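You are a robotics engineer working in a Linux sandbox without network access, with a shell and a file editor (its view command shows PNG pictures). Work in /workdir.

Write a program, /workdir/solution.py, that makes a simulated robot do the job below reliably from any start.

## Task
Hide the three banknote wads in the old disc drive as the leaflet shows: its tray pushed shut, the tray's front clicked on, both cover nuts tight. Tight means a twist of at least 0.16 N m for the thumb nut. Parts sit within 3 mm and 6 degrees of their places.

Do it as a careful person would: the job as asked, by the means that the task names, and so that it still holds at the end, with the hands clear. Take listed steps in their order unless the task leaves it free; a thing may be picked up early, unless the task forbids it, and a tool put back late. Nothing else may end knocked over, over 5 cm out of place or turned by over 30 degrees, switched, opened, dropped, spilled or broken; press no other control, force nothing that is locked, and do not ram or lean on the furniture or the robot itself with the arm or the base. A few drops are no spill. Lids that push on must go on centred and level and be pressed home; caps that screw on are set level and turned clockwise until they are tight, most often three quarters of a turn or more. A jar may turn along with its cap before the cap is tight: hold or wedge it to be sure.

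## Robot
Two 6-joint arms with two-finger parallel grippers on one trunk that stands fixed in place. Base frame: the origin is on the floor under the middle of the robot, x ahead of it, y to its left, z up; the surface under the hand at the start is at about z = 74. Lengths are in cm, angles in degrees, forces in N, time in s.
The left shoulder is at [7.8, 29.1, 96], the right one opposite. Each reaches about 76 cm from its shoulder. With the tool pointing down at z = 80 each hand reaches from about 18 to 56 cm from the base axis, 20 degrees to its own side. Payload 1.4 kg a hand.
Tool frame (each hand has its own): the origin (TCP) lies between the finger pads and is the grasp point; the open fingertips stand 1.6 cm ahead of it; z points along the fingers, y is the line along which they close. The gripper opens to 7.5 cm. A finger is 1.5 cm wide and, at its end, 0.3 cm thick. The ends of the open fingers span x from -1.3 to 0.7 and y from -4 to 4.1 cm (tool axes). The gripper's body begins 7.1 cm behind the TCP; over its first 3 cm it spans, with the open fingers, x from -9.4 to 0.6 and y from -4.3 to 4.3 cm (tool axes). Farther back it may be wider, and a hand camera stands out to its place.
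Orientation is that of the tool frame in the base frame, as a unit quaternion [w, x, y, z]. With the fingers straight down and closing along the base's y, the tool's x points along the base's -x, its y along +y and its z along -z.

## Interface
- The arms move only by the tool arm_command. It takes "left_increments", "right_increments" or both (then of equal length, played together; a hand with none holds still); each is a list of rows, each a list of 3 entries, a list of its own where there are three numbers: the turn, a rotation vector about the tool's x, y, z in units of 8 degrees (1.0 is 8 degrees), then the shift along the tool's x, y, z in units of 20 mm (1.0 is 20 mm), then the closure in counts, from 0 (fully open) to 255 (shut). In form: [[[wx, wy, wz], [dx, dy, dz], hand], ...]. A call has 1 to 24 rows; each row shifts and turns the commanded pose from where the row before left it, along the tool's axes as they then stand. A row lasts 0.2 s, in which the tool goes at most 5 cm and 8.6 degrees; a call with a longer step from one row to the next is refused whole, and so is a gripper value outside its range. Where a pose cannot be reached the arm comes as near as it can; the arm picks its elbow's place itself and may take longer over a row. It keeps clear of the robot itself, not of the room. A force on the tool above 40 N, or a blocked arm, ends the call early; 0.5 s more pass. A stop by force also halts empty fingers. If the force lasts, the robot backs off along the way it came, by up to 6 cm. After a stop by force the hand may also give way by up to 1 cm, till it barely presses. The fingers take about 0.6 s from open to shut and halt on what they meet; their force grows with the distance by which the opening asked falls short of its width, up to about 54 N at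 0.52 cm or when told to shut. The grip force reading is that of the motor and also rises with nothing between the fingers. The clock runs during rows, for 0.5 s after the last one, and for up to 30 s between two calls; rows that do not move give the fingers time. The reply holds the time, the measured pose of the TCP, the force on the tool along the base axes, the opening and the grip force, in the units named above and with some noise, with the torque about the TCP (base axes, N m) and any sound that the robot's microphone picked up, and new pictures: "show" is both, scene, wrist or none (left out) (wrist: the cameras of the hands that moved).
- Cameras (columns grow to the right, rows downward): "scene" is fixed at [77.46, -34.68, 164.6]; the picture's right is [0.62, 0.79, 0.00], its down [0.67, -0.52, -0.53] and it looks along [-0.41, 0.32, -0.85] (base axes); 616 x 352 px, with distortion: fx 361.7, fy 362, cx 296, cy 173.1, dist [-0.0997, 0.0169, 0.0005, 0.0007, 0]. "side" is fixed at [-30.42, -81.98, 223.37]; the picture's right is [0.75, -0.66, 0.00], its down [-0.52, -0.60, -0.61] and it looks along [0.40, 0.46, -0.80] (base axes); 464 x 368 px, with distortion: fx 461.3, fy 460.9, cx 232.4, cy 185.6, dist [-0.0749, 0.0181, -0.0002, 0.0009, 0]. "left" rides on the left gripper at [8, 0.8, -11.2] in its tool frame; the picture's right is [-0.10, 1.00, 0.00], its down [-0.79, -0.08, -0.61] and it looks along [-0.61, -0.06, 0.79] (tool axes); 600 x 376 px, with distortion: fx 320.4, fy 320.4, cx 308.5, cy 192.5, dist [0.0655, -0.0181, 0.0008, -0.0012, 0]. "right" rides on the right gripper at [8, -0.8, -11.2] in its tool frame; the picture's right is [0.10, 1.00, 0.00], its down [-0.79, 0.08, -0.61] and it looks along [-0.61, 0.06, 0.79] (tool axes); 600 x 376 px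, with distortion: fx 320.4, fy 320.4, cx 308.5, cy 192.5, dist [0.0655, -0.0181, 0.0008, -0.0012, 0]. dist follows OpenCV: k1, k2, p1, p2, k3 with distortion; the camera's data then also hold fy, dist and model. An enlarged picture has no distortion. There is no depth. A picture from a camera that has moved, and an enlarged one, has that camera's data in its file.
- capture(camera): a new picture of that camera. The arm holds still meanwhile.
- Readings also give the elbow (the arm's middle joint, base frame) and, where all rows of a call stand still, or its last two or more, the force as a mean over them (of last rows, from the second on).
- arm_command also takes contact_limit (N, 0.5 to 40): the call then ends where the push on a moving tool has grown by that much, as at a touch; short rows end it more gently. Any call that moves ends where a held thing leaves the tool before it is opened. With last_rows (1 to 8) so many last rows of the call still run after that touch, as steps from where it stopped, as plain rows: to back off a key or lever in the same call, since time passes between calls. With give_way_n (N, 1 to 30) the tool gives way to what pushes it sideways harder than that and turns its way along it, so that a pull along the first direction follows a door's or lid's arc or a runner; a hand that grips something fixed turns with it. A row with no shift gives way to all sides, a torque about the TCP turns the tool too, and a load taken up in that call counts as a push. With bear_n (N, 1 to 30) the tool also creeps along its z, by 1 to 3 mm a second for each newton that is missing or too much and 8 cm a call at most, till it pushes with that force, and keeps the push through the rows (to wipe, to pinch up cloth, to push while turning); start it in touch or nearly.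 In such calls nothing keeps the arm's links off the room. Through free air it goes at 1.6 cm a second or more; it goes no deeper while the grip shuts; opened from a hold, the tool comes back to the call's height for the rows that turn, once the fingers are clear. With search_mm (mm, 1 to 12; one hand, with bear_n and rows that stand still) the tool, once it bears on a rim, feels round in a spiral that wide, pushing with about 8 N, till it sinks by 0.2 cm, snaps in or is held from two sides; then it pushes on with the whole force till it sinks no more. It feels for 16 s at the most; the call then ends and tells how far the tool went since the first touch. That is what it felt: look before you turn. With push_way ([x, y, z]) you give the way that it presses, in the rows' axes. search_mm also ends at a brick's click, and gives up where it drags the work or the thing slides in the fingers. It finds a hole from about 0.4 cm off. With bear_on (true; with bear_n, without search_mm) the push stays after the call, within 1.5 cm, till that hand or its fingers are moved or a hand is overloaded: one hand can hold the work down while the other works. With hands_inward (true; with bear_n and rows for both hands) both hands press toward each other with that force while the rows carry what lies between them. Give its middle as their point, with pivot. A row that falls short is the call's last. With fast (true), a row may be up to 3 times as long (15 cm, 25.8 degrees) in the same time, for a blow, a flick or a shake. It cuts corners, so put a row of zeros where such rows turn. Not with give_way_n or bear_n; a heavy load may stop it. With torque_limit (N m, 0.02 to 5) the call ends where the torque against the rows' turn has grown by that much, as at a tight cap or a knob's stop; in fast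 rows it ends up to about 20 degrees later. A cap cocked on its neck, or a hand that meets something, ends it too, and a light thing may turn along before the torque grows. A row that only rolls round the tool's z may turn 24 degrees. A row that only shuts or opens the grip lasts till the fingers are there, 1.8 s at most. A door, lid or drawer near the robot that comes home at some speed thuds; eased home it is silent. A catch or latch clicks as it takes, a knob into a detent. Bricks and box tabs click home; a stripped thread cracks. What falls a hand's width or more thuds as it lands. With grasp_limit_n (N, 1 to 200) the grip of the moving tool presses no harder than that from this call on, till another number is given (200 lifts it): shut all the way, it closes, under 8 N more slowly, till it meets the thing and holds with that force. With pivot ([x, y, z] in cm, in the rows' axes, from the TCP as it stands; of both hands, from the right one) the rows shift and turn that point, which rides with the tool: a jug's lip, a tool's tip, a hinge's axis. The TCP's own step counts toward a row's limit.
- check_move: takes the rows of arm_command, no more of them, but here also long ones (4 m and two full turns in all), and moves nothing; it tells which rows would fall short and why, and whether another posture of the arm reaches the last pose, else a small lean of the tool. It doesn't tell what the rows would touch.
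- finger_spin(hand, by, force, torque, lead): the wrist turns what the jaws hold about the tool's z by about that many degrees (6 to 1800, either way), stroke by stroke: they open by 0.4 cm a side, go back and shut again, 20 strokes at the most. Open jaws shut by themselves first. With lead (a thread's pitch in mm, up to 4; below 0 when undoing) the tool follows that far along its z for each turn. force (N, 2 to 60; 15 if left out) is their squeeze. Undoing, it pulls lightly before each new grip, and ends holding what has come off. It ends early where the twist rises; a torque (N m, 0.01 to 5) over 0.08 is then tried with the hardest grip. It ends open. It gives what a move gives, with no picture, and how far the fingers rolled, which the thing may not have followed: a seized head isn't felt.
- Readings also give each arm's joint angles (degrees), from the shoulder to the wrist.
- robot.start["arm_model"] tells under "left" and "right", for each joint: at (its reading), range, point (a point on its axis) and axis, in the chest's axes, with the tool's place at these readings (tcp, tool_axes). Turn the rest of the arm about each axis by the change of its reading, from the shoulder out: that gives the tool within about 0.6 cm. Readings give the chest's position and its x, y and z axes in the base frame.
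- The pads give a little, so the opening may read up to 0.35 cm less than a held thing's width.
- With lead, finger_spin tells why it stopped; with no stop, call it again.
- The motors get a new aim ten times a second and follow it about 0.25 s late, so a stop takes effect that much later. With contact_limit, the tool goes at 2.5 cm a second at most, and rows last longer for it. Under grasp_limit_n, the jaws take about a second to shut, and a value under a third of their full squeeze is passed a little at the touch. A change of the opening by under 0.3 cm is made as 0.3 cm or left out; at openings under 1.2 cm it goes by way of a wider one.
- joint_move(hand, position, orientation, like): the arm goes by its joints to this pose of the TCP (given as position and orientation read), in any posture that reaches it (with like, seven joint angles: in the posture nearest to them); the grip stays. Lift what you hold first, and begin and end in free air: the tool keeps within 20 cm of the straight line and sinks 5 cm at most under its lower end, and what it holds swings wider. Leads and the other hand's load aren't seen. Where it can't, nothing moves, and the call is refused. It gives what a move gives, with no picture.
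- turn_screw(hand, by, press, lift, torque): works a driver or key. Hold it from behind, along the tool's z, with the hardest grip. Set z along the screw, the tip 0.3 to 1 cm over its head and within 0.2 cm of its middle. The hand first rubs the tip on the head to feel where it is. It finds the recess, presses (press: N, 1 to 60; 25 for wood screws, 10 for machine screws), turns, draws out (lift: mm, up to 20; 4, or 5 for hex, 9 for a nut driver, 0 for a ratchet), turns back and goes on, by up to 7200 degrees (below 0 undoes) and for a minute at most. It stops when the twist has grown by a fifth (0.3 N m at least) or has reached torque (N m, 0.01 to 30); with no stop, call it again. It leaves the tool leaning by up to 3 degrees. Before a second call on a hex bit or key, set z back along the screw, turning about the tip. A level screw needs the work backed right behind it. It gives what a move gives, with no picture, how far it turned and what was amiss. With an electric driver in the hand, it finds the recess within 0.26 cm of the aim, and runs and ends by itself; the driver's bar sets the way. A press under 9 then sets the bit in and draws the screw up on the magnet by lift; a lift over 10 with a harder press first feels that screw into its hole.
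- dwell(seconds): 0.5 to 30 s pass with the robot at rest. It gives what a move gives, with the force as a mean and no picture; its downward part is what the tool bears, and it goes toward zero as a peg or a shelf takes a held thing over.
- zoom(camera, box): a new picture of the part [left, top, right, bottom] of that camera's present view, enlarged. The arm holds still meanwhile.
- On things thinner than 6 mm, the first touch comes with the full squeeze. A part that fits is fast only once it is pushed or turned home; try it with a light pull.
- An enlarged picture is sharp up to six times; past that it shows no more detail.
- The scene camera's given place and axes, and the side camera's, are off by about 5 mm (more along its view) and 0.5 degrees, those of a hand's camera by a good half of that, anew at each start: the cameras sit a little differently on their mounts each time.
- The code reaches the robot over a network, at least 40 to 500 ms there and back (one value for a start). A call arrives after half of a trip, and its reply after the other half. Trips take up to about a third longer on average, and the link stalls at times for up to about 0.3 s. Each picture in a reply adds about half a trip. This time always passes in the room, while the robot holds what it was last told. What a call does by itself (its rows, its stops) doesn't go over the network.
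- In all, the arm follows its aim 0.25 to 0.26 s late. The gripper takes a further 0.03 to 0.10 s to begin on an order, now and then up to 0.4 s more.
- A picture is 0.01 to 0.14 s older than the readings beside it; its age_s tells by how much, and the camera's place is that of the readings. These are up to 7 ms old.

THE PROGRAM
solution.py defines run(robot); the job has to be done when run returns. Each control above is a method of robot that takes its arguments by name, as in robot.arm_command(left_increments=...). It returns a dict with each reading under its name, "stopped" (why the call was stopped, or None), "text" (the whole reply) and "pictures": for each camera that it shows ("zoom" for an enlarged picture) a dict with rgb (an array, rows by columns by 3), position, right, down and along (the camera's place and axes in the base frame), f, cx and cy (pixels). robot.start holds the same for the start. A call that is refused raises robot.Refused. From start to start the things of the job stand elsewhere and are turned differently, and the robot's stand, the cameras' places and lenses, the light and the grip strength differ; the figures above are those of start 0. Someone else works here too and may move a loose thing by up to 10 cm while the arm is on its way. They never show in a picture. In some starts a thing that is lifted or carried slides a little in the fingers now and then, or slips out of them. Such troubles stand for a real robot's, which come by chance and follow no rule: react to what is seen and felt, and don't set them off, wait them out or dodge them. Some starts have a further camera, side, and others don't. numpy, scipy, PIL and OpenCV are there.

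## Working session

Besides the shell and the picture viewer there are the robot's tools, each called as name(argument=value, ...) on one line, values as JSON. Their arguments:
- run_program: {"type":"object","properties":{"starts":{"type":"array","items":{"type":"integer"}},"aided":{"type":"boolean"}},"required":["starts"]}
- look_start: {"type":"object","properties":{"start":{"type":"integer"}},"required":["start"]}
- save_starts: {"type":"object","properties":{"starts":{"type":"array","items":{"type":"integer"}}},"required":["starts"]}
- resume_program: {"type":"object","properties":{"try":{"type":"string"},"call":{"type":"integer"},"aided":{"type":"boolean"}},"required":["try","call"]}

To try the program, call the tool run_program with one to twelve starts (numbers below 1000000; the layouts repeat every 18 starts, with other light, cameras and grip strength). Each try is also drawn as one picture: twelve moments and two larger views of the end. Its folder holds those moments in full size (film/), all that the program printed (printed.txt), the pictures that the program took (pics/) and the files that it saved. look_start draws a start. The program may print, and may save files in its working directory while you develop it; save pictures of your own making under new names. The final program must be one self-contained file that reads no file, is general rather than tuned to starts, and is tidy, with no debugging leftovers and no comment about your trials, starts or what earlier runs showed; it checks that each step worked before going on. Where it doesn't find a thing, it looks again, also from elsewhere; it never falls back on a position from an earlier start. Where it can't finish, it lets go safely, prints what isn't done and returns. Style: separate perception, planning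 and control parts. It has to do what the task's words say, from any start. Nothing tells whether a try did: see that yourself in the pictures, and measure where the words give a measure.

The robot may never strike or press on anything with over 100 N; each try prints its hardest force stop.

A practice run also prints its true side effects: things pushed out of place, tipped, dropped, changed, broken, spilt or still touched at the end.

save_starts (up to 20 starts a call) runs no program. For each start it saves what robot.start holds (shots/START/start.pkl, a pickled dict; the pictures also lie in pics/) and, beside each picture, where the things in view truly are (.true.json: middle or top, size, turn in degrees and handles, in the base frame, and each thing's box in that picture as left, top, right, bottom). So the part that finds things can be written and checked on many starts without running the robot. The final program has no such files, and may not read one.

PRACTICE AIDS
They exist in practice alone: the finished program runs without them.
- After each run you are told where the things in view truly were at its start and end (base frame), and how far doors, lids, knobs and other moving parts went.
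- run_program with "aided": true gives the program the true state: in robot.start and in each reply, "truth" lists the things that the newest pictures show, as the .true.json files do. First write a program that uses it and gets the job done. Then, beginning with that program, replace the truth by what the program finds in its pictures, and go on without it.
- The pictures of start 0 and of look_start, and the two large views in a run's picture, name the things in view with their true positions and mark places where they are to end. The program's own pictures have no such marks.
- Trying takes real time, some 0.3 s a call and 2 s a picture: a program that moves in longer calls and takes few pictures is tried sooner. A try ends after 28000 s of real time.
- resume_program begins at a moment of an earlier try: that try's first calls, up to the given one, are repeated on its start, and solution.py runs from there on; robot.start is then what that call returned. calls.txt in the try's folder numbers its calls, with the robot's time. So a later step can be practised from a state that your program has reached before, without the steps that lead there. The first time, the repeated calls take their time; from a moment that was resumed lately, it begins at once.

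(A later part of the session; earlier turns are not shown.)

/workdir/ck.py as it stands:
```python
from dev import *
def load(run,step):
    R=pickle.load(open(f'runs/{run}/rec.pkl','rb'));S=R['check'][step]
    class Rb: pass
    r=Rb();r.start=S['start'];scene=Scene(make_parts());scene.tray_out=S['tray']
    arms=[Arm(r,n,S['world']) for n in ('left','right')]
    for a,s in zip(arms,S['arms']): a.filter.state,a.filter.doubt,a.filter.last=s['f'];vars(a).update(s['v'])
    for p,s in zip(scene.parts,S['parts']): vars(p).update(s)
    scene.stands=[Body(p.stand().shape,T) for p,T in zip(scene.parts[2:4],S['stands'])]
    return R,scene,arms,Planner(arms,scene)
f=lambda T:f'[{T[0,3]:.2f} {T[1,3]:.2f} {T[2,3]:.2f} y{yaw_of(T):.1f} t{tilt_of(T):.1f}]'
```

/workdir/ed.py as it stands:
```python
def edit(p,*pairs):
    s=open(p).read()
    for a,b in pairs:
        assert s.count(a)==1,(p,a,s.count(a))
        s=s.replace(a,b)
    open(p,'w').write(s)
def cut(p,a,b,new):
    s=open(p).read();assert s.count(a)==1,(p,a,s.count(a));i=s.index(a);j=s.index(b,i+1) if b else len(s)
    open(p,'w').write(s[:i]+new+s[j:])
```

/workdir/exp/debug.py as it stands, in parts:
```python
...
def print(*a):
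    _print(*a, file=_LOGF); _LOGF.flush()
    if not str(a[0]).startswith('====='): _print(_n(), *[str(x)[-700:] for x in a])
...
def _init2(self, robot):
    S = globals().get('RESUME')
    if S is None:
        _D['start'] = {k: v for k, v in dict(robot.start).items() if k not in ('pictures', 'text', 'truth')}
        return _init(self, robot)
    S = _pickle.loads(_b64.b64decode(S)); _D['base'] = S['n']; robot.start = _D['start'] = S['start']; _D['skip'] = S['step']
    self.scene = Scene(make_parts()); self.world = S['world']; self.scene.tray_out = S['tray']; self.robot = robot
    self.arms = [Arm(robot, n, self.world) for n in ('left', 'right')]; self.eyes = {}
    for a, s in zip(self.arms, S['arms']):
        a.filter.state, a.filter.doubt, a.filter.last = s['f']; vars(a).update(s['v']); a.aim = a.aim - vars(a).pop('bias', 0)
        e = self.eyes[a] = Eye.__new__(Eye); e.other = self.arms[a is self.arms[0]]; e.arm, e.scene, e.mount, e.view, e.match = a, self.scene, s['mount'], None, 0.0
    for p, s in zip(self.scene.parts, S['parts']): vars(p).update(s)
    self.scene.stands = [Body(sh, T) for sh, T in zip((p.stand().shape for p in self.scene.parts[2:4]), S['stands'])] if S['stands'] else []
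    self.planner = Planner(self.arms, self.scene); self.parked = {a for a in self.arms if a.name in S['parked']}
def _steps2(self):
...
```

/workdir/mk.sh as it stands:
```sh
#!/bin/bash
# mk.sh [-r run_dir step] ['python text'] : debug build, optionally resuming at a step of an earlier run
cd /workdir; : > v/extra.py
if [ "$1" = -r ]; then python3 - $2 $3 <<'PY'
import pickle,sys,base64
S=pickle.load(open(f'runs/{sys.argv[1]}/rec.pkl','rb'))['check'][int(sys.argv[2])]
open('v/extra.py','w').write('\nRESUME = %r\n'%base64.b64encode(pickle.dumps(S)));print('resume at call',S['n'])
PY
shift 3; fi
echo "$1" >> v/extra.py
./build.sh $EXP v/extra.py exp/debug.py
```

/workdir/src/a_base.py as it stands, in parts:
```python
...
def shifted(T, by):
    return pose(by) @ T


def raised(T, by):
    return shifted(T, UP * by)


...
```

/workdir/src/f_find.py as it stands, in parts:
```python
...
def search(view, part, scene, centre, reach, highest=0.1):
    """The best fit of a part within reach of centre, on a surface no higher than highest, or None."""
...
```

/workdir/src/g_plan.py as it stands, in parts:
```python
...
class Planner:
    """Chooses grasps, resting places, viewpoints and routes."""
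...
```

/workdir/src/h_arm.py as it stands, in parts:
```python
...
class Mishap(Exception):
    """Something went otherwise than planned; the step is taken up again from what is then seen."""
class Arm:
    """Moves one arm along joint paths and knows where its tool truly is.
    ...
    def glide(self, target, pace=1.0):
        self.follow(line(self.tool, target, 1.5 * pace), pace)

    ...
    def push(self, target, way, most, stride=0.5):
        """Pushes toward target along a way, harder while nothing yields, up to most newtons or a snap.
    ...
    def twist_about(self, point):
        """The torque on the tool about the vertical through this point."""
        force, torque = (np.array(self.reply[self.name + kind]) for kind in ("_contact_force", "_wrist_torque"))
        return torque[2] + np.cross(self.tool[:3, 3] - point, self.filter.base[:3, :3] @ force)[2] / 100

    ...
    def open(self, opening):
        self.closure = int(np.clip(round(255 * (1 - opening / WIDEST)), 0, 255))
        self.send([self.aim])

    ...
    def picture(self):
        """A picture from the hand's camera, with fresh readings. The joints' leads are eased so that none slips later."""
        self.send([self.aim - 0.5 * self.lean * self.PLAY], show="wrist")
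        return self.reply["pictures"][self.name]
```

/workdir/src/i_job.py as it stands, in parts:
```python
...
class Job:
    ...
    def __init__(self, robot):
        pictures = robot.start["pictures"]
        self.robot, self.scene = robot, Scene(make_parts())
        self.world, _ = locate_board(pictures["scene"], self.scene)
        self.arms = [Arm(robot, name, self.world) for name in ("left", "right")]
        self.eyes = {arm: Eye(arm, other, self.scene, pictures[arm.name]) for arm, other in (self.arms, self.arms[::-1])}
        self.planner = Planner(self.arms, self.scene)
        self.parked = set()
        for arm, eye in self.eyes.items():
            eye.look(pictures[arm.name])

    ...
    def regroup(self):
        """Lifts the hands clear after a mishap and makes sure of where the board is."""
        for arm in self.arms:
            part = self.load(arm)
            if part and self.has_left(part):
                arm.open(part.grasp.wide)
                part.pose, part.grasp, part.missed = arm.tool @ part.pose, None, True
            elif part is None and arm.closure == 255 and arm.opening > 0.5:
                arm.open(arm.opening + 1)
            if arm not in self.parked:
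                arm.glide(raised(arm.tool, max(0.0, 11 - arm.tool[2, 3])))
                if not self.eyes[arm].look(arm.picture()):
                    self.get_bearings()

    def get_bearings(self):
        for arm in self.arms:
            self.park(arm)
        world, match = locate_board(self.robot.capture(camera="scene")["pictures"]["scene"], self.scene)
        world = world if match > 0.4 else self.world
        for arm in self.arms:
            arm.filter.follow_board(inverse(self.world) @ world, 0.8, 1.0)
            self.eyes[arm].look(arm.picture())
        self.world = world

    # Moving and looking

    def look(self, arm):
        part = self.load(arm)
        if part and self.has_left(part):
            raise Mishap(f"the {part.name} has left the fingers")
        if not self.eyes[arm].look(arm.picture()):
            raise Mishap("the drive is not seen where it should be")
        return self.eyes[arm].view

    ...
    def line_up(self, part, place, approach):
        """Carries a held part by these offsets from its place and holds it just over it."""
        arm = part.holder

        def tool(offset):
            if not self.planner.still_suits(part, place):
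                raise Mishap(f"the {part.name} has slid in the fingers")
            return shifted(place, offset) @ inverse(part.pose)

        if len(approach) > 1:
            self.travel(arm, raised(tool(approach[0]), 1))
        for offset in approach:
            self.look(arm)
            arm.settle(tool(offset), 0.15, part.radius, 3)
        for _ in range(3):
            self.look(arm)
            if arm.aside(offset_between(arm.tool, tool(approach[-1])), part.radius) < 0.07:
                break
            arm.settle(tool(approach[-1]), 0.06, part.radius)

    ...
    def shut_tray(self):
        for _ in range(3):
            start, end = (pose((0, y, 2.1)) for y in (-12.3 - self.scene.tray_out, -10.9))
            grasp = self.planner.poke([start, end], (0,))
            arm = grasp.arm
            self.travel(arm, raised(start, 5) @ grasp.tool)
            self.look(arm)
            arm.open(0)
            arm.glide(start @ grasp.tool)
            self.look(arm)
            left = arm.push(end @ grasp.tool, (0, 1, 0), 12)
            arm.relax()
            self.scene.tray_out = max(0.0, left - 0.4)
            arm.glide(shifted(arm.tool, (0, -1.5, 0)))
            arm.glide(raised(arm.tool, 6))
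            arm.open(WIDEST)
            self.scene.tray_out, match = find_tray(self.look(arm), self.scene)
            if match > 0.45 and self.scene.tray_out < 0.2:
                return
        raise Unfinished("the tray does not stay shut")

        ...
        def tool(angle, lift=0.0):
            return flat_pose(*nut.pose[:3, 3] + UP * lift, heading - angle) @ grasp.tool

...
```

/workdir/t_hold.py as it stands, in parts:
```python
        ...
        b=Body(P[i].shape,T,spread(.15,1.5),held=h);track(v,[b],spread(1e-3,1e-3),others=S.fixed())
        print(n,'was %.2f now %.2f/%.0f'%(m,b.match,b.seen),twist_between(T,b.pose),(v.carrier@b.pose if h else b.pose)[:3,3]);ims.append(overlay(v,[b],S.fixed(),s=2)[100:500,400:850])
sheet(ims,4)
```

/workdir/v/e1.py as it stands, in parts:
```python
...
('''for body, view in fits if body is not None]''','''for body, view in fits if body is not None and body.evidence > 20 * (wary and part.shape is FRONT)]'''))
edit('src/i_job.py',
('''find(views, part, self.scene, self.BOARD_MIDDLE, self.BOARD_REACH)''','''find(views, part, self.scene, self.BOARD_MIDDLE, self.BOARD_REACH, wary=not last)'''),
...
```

```bash
cd /workdir && export OMP_NUM_THREADS=1; cat > t_push.py <<'EOF'
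from ck import *
import re
for fn in sorted(glob.glob('runs/03[1-8]*/log.txt')):
    m=re.search(r'(\d+)\s+push .*\(0 1 0\) 12 -> \S+ \((\d+)\)',open(fn).read())
    if not m: continue
    b=int(m.group(1));a=b-int(m.group(2));R=pickle.load(open(fn.replace('log.txt','rec.pkl'),'rb'))
    rows=[(T[1,3],R['calls'][n-1-R['base']][2][name+'_contact_force'][1],R['calls'][n-1-R['base']][2].get('heard')) for n,name,T,j,aim,o in R['path'] if a<n<=b]
    y=np.array([r[0] for r in rows]);F=np.array([r[1] for r in rows])
    print(fn.split('/')[1],'run %.1f'%np.median(F[(y>-21)&(y<-13)]),' '.join('%.2f/%.0f'%(u,-v) for u,v in zip(y,F) if u>-11.9),[r[2] for r in rows if r[2]])
EOF
python3 t_push.py
```

```text
031_start36 run -2.5 -11.87/2 -11.07/1 -11.02/2 -10.95/2 -10.89/3 []
031_start38 run -1.8 -11.49/2 -10.89/4 []
031_start39 run -2.5 -11.81/3 -11.18/2 -11.02/3 -10.97/3 -10.99/4 -10.90/5 []
031_start41 run -1.6 -11.85/3 -11.11/2 -11.10/3 -11.05/2 -11.00/4 -10.97/4 -10.91/5 []
031_start48 run -1.5 -11.79/2 -11.09/2 -11.09/2 -11.02/3 -11.00/4 -10.97/4 -10.96/6 -10.91/7 []
031_start49 run -2.6 -11.76/4 -11.01/4 -11.03/3 -10.95/4 -10.93/4 []
032_start42 run -2.7 -11.81/0 -11.36/1 -11.01/3 -11.02/3 -10.97/3 -10.94/5 -10.89/6 []
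032_start43 run -2.0 -11.48/3 -10.81/3 []
032_start44 run -1.8 -11.66/2 -10.98/2 -10.97/2 -10.95/2 -10.95/2 -10.91/4 []
032_start45 run -2.0 -11.81/3 -11.12/3 -11.09/4 -11.06/4 -10.99/4 -10.99/5 -10.90/5 []
033_start59 run -1.9 -11.81/2 -11.17/2 -11.18/2 -11.11/2 -11.07/3 -11.02/5 -10.97/6 -10.94/7 -10.93/6 []
033_start61 run -2.6 -11.84/2 -11.07/2 -11.07/2 -11.02/3 -10.97/4 -10.96/5 -10.93/6 -10.91/6 []
033_start62 run -1.2 -11.54/2 -11.03/2 -11.02/3 -10.98/3 -10.95/5 -10.93/5 -10.88/6 []
033_start63 run -2.0 -11.72/2 -11.16/3 -11.11/4 -11.08/3 -11.02/5 -10.99/6 -10.95/5 -10.92/7 []
033_start65 run -1.8 -11.65/2 -11.31/3 -11.25/4 -11.23/4 -11.19/6 -11.14/8 -11.10/9 -11.04/9 -11.02/10 -9.61/6 []
033_start68 run -2.8 -11.83/3 -11.17/4 -11.18/2 -11.08/5 -11.00/3 -11.01/6 -10.96/7 -10.95/8 -10.87/8 []
033_start69 run -2.1 -11.25/2 -11.13/2 -11.08/5 -11.03/3 -11.01/4 -10.92/5 []
033_start70 run -2.2 -11.78/2 -11.07/3 -11.08/3 -10.99/2 -10.97/4 -10.94/2 -10.90/5 []
033_start71 run -2.0 -11.80/3 -11.17/2 -11.12/3 -11.05/3 -11.00/3 -10.97/5 -10.94/5 -10.86/5 []
036_start76 run -2.7 -11.62/2 -11.10/4 -11.06/4 -11.00/5 -10.97/4 -10.93/6 -10.91/6 []
036_start77 run -2.0 -11.50/1 -11.27/3 -11.19/5 -11.06/5 -11.06/5 -11.01/6 -10.97/8 -10.93/7 -10.93/6 -10.84/8 []
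036_start78 run -2.7 -11.86/3 -11.12/2 -11.12/2 -11.08/4 -11.04/4 -10.99/5 -10.96/7 -10.92/7 []
036_start79 run -2.2 -11.59/4 -11.04/4 -11.00/2 -10.97/3 -10.95/3 -10.92/5 []
036_start89 run -1.6 -11.54/2 -11.03/2 -11.04/2 -10.92/2 []
038_start72 run -2.7 -11.68/4 -11.02/2 -11.04/3 -10.99/5 -10.97/5 -10.95/6 -10.92/7 []
038_start73 run -1.4 -11.41/1 -11.01/3 -11.02/2 -10.96/4 -10.95/4 -10.92/4 []
038_start74 run -2.0 -11.67/1 -11.07/2 -11.03/1 -10.99/2 -10.96/2 -10.93/5 -10.91/5 []
038_start75 run -2.4 -11.60/3 -10.92/4 []
038_start82 run -1.8 -11.69/3 -11.09/3 -11.09/2 -11.03/4 -10.98/4 -10.95/4 -10.93/5 []
038_start83 run -1.5 -11.40/1 -11.32/3 -11.23/4 -11.20/5 -11.16/6 -11.11/6 -11.08/8 -11.01/9 -10.97/10 -9.95/6 []
038_start85 run -2.6 -11.75/3 -11.01/3 -11.01/3 -10.97/4 -10.93/6 -10.90/4 []
038_start86 run -2.6 -11.18/3 -11.11/3 -11.03/4 -11.00/4 -10.93/4 []
```

```bash
cd /workdir && python3 - <<'EOF'
from ed import *
edit('src/i_job.py',
('''        for _ in range(3):
            start, end = (pose''','''        for force in (6, 8, 12):
            start, end = (pose'''),
('arm.push(end @ grasp.tool, (0, 1, 0), 12)','arm.push(end @ grasp.tool, (0, 1, 0), force)'),
('''                arm.glide(raised(arm.tool, max(0.0, 11 - arm.tool[2, 3])))
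                if not self.eyes[arm].look(arm.picture()):
                    self.get_bearings()

    def get_bearings(self):
''','''                arm.glide(raised(arm.tool, max(0.0, 11 - arm.tool[2, 3])))
        if self.lost:
            self.get_bearings()

    def get_bearings(self):
        """Finds the board anew with the fixed camera, since it may have been pushed."""
'''),
('''        self.world = world

''','''        self.world, self.lost = world, False

'''),
('''        if not self.eyes[arm].look(arm.picture()):
            raise Mishap("the drive''','''        if not self.eyes[arm].look(arm.picture()):
            self.lost = True
            raise Mishap("the drive'''),
('''        self.parked = set()
''','''        self.parked, self.lost = set(), False
'''))
edit('exp/debug.py',("self.planner = Planner(self.arms, self.scene); self.parked","self.lost = False; self.planner = Planner(self.arms, self.scene); self.parked"))
EOF
cat > exp/shove.py <<'EOF'

_push0 = Arm.push
_shoved = []
def _push1(self, target, way, most, stride=0.5):
    if way[1] == 1 and not _shoved:
        _shoved.append(1); return _push0(self, shifted(target, (0, 1.0, 0)), way, 16, stride)
    return _push0(self, target, way, most, stride)
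Arm.push = _push1
EOF
EXP=exp/shove.py ./mk.sh -r 038_start83 4
```

```text
resume at call 133
2358 solution.py
```

resume_program(try="038_start83", call=133)

```text
start 83: the program ran to its end; ended at 1263 s after 705 calls; force stops 0; side effects: none; picture: runs/039_start83/film.png
truly, at the start (base frame, cm): green banknote wad middle [28.7, 17.6, 75.3], turned -47.0 degrees; green banknote wad middle [30.6, 9.5, 75.3], turned -90.0 degrees; dummy circuit card middle [47.3, -45.5, 76.1], turned -90.0 degrees; slim banknote wad middle [32.3, -45.0, 75.8], turned -90.0 degrees; drive cover middle [45.3, 13.1, 76.1], turned -90.0 degrees; tray front middle [29.2, -12.0, 75.6], turned 180.0 degrees; thumb nut middle [29.3, -25.5, 75.5], turned -90.0 degrees; thumb nut middle [29.3, -31.5, 75.5], turned -90.0 degrees; old drive tray middle [43.3, -27.8, 78.0], slid to 12.5 (shut 0.0, open 12.5); old disc drive middle [43.3, -12.0, 77.3], turned -90.0 degrees; blue parts board middle [39.8, -15.0, 74.8], turned -90.0 degrees; disc drive leaflet middle [69.9, -15.3, 87.3], turned -80.0 degrees
truly, at the end (base frame, cm): green banknote wad middle [43.2, -8.2, 75.6], turned -90.0 degrees; green banknote wad middle [43.2, -15.2, 75.6], turned -90.0 degrees; dummy circuit card middle [43.2, -11.4, 76.9], turned -90.0 degrees; slim banknote wad middle [43.2, -13.9, 78.1], turned -90.0 degrees; drive cover middle [43.2, -10.6, 79.1], turned -90.0 degrees; tray front middle [43.2, -21.4, 78.3], turned -90.0 degrees; thumb nut middle [38.0, -2.0, 79.9], turned -125.0 degrees; thumb nut middle [48.4, -2.0, 79.9], turned -138.0 degrees; old drive tray middle [43.2, -14.0, 78.0], slid to 0.0 (shut 0.0, open 12.5); blue parts board middle [39.7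, -13.8, 74.8], turned -90.0 degrees; old disc drive middle [43.2, -10.7, 77.3], turned -90.0 degrees
truly, parts that move: old drive tray slides from 0 (shut) to 125 (open) mm: 125 at the start, -0 to 125 on the way, 0 at the end
177 Starting over: the drive is not seen where it should be
354 snap
838 end 838 cpu 33
```

```bash
cd /workdir && cp -r src old/src_ctx12b && grep -A12 "^Starting over" runs/039_start83/log.txt | cut -c1-170; for r in 038_start75 038_start85 038_start86 036_start77; do echo "== $r"; grep -B7 "has slid in" runs/$r/log.txt | cut -c1-200; done
```

```text
Starting over: the drive is not seen where it should be
 177  regroup 
 178    get_bearings 
 181      look left 0.67 [ 0.08 -0.26  0.15 -0.73 -0.41  0.29] cover:0.92/27
 182      look right 0.62 [-0.33  0.1  -0.02  0.05  0.1  -0.02] card:0.35/6 cover:0.85/20
===== 4 tray pushed shut call 182 cpu 7
 182  shut_tray 
 184    look right 0.77 [ 0.34 -0.17  0.01 -0.01 -0.08  0.05] card:0.54/7
 187    look right 0.71 [ 0.    0.06  0.04 -0.04 -0.09  0.04] 
 195    push [0.00 -10.90 3.63 y-0.0 t180.0] (0 1 0) 6 -> 0.14 (8) [ 0.03  0.14 -0.02  0.06 -0.4   0.01]
 200    look right 0.78 [ 0.01  0.01 -0.02 -0.03 -0.02  0.07] card:0.63/9
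 200    find_tray View Scene -> (0.00 0.75) (0) 
===== 5 slim wad into the tray call 200 cpu 7
== 038_start75
 243          settle [-0.67 -10.94 6.43 y-0.4 t150.7] 0.15 7.18 3 -> None (3) [-0.01 -0.11  0.18 -0.47 -0.44 -0.13]
 244          look left 0.67 [-0.04 -0.09 -0.01 -0.09  0.01 -0.03] wad:0.94/96 front*:0.85/40[-0.07 -10.80 4.35 y-89.9 t0.7]
 246          settle [-0.65 -10.69 6.37 y-0.3 t150.7] 0.15 7.18 3 -> None (2) [ 0.01  0.07  0.01 -0.29 -0.49 -0.12]
 247          look left 0.67 [-0.01  0.01 -0.02  0.04  0.04  0.  ] wad:0.94/96 front*:0.86/40[0.02 -10.67 4.40 y-89.7 t0.4]
 271        lower [-0.65 -10.70 5.52 y-0.3 t150.7] 7.18 -> 0.40 (24) [-0.21 -0.04 -0.4  -0.14  0.06 -0.11]
 272        line_up tray front [-0.04 -10.62 3.79 y-90.0 t0.0] [[0.   0.   0.75]]
 273          look left 0.65 [ 0.03  0.02 -0.    0.   -0.    0.02] wad:0.94/97 front*:0.86/39[0.19 -10.70 4.51 y-89.9 t0.2]
Starting over: the tray front has slid in the fingers
== 038_start85
 450          look right 0.77 [ 0.    0.03  0.05  0.06 -0.05  0.03] card:0.47/6 wad:0.91/97 front*:0.82/39[0.04 -10.46 4.78 y-89.8 t0.4]
 460          settle [-0.08 -10.67 6.04 y0.3 t166.3] 0.06 7.18 -> None (10) [-0.12 -0.09 -0.21 -0.23  0.14  0.06]
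 480        lower [-0.08 -10.67 5.19 y0.3 t166.3] 7.18 -> 1.01 (20) [-0.11 -0.04 -1.01 -0.24  0.16  0.07]
 481        line_up tray front [0.01 -10.74 3.79 y-90.0 t0.0] [[0.   0.   0.75]]
 482          look right 0.78 [-0.03  0.04  0.01  0.02  0.02  0.08] card:0.52/5 wad:0.92/94 front*:0.79/39[-0.01 -10.55 4.82 y-90.1 t0.2]
 484          settle [-0.03 -10.80 6.03 y0.3 t166.5] 0.15 7.18 3 -> None (2) [ 0.05 -0.11  0.11 -0.07 -0.25 -0.06]
 485          look right 0.77 [-0.    0.03  0.02  0.06 -0.02  0.01] card:0.52/5 wad:0.92/92 front*:0.88/39[-0.18 -10.62 4.50 y-89.6 t4.2]
Starting over: the tray front has slid in the fingers
== 038_start86
 901        lower [5.01 8.68 6.78 y0.1 t150.9] 0 0.06 -> 0.32 (24) [ 0.21  0.28 -0.32  0.32 -0.65  0.28]
 911        is_tied  -> False (2) 
 911      try_thread  -> False (34) 
 911      fetch thumb nut
 911      fetch  -> [5.20 8.70 4.40 y90.0 t0.0] (0) 
 911      line_up thumb nut [5.17 8.73 4.40 y90.0 t0.0] [[0.   0.   1.25]]
 912        look left 0.71 [-0.06 -0.15  0.05 -0.02  0.01 -0.13] front:0.83/58 cover:0.86/85 nut:0.18/12 nut*:0.86/25[5.50 8.55 5.95 y42.2 t8.7]
Starting over: the thumb nut has slid in the fingers
== 036_start77
  97    insert thick wad [0.00 2.60 0.26 y-0.0 t0.0] 0.17
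  97      line_up thick wad [0.00 2.60 0.26 y-0.0 t0.0] [[0.   0.   2.2 ] [0.   0.   0.85]]
  99        look left 0.64 [ 0.16  0.13 -0.12  0.58  0.08 -0.07] wad:0.91/52 wad*:0.37/55[0.20 2.48 3.42 y-0.4 t0.5]
 101        settle [-0.82 2.62 4.70 y-0.0 t132.0] 0.15 4.12 3 -> None (2) [ 0.07 -0.11  0.2  -0.23 -0.3   0.08]
 102        look left 0.56 [-0.08 -0.08 -0.08 -0.03  0.18 -0.23] wad:0.87/25 wad*:0.58/49[-0.21 2.73 2.39 y-0.1 t3.3]
 104        settle [-0.60 2.60 3.23 y-0.0 t135.6] 0.15 4.12 3 -> None (2) [-0.05  0.   -0.19  0.4   0.36 -0.01]
 105        look left 0.46 [ 0.05  0.08  0.02 -0.03 -0.07  0.17] wad*:0.86/30[0.36 2.70 1.62 y0.0 t13.8]
Starting over: the thick wad has slid in the fingers
--
 811        look left 0.74 [-0.07 -0.11 -0.01  0.04  0.02 -0.25] cover:0.81/33 nut*:0.76/26[5.48 8.65 7.59 y-120.0 t0.4]
 814        settle [4.56 8.70 8.66 y0.3 t145.5] 0.15 1.16 3 -> None (3) [ 0.22  0.01  0.35 -0.6  -0.91 -0.02]
 815        look left 0.68 [ 0.06  0.09  0.02  0.05 -0.08  0.1 ] cover:0.65/50 nut*:0.85/26[5.03 8.80 6.07 y-119.8 t1.0]
 817        settle [4.57 8.70 7.70 y0.3 t145.5] 0.15 1.16 3 -> None (2) [ 0.09  0.02  0.2  -0.49 -0.58  0.16]
 818        look left 0.74 [ 0.02 -0.01  0.02 -0.01 -0.07  0.04] cover:0.70/47 nut*:0.76/26[5.07 8.77 5.43 y-120.1 t0.8]
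 828        settle [4.57 8.70 7.70 y0.3 t145.5] 0.06 1.16 -> None (10) [ 0.12  0.02  0.31 -0.15 -0.18  0.12]
 829        look left 0.73 [-0.01 -0.02 -0.01  0.01 -0.   -0.04] cover:0.70/46 nut*:0.82/25[5.28 8.70 5.30 y-120.5 t8.8]
Starting over: the thumb nut has slid in the fingers
```

```bash
cd /workdir && ls && wc -l src/*.py && cat build.sh && cat mk.sh && diff -rq src old/src_ctx12b; ./build.sh && wc solution.py
```

```text
P.json
an1.py
an10.py
an2.py
an3.py
an4.py
an5.py
an6.py
an7.py
an8.py
an9.py
an_drift.py
build.sh
calib1.py
calib2.py
calib3.py
calib4.py
cams.pkl
ck.py
dev.py
ed.py
exp
fake.py
fric.npy
lib0.py
mk.sh
mont.py
objs.pkl
old
orth.py
path.py
pics
plot.py
pmodel.py
runs
shots
show.py
sim1.py
sim2.py
solution.py
src
start0
startviews.pkl
t_body.py
t_body2.py
t_cover.py
t_cover2.py
t_dbg.py
t_dbg2.py
t_drops.py
t_dropstat.py
t_edge.py
t_evid.py
t_find.py
t_front.py
t_gain.py
t_gone.py
t_hold.py
t_ins.py
t_lag.py
t_lag2.py
t_mount.py
t_nut.py
t_park.py
t_plan.py
t_push.py
t_refind.py
t_reg.py
t_still.py
t_stop.py
t_stop2.py
t_thread.py
t_tr.py
v
vw.py
   124 src/a_base.py
    99 src/b_shape.py
   163 src/c_models.py
   362 src/d_track.py
    64 src/e_filter.py
   405 src/f_find.py
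   268 src/g_plan.py
   229 src/h_arm.py
   529 src/i_job.py
  2243 total
#!/bin/bash
# build.sh [experiment files]: solution.py = src + extra files
cd /workdir && cat src/*.py "$@" > solution.py && python3 -c "import ast;ast.parse(open('solution.py').read())" && wc -l solution.py
#!/bin/bash
# mk.sh [-r run_dir step] ['python text'] : debug build, optionally resuming at a step of an earlier run
cd /workdir; : > v/extra.py
if [ "$1" = -r ]; then python3 - $2 $3 <<'PY'
import pickle,sys,base64
S=pickle.load(open(f'runs/{sys.argv[1]}/rec.pkl','rb'))['check'][int(sys.argv[2])]
open('v/extra.py','w').write('\nRESUME = %r\n'%base64.b64encode(pickle.dumps(S)));print('resume at call',S['n'])
PY
shift 3; fi
echo "$1" >> v/extra.py
./build.sh $EXP v/extra.py exp/debug.py
2243 solution.py
  2243  13390 114312 solution.py
```

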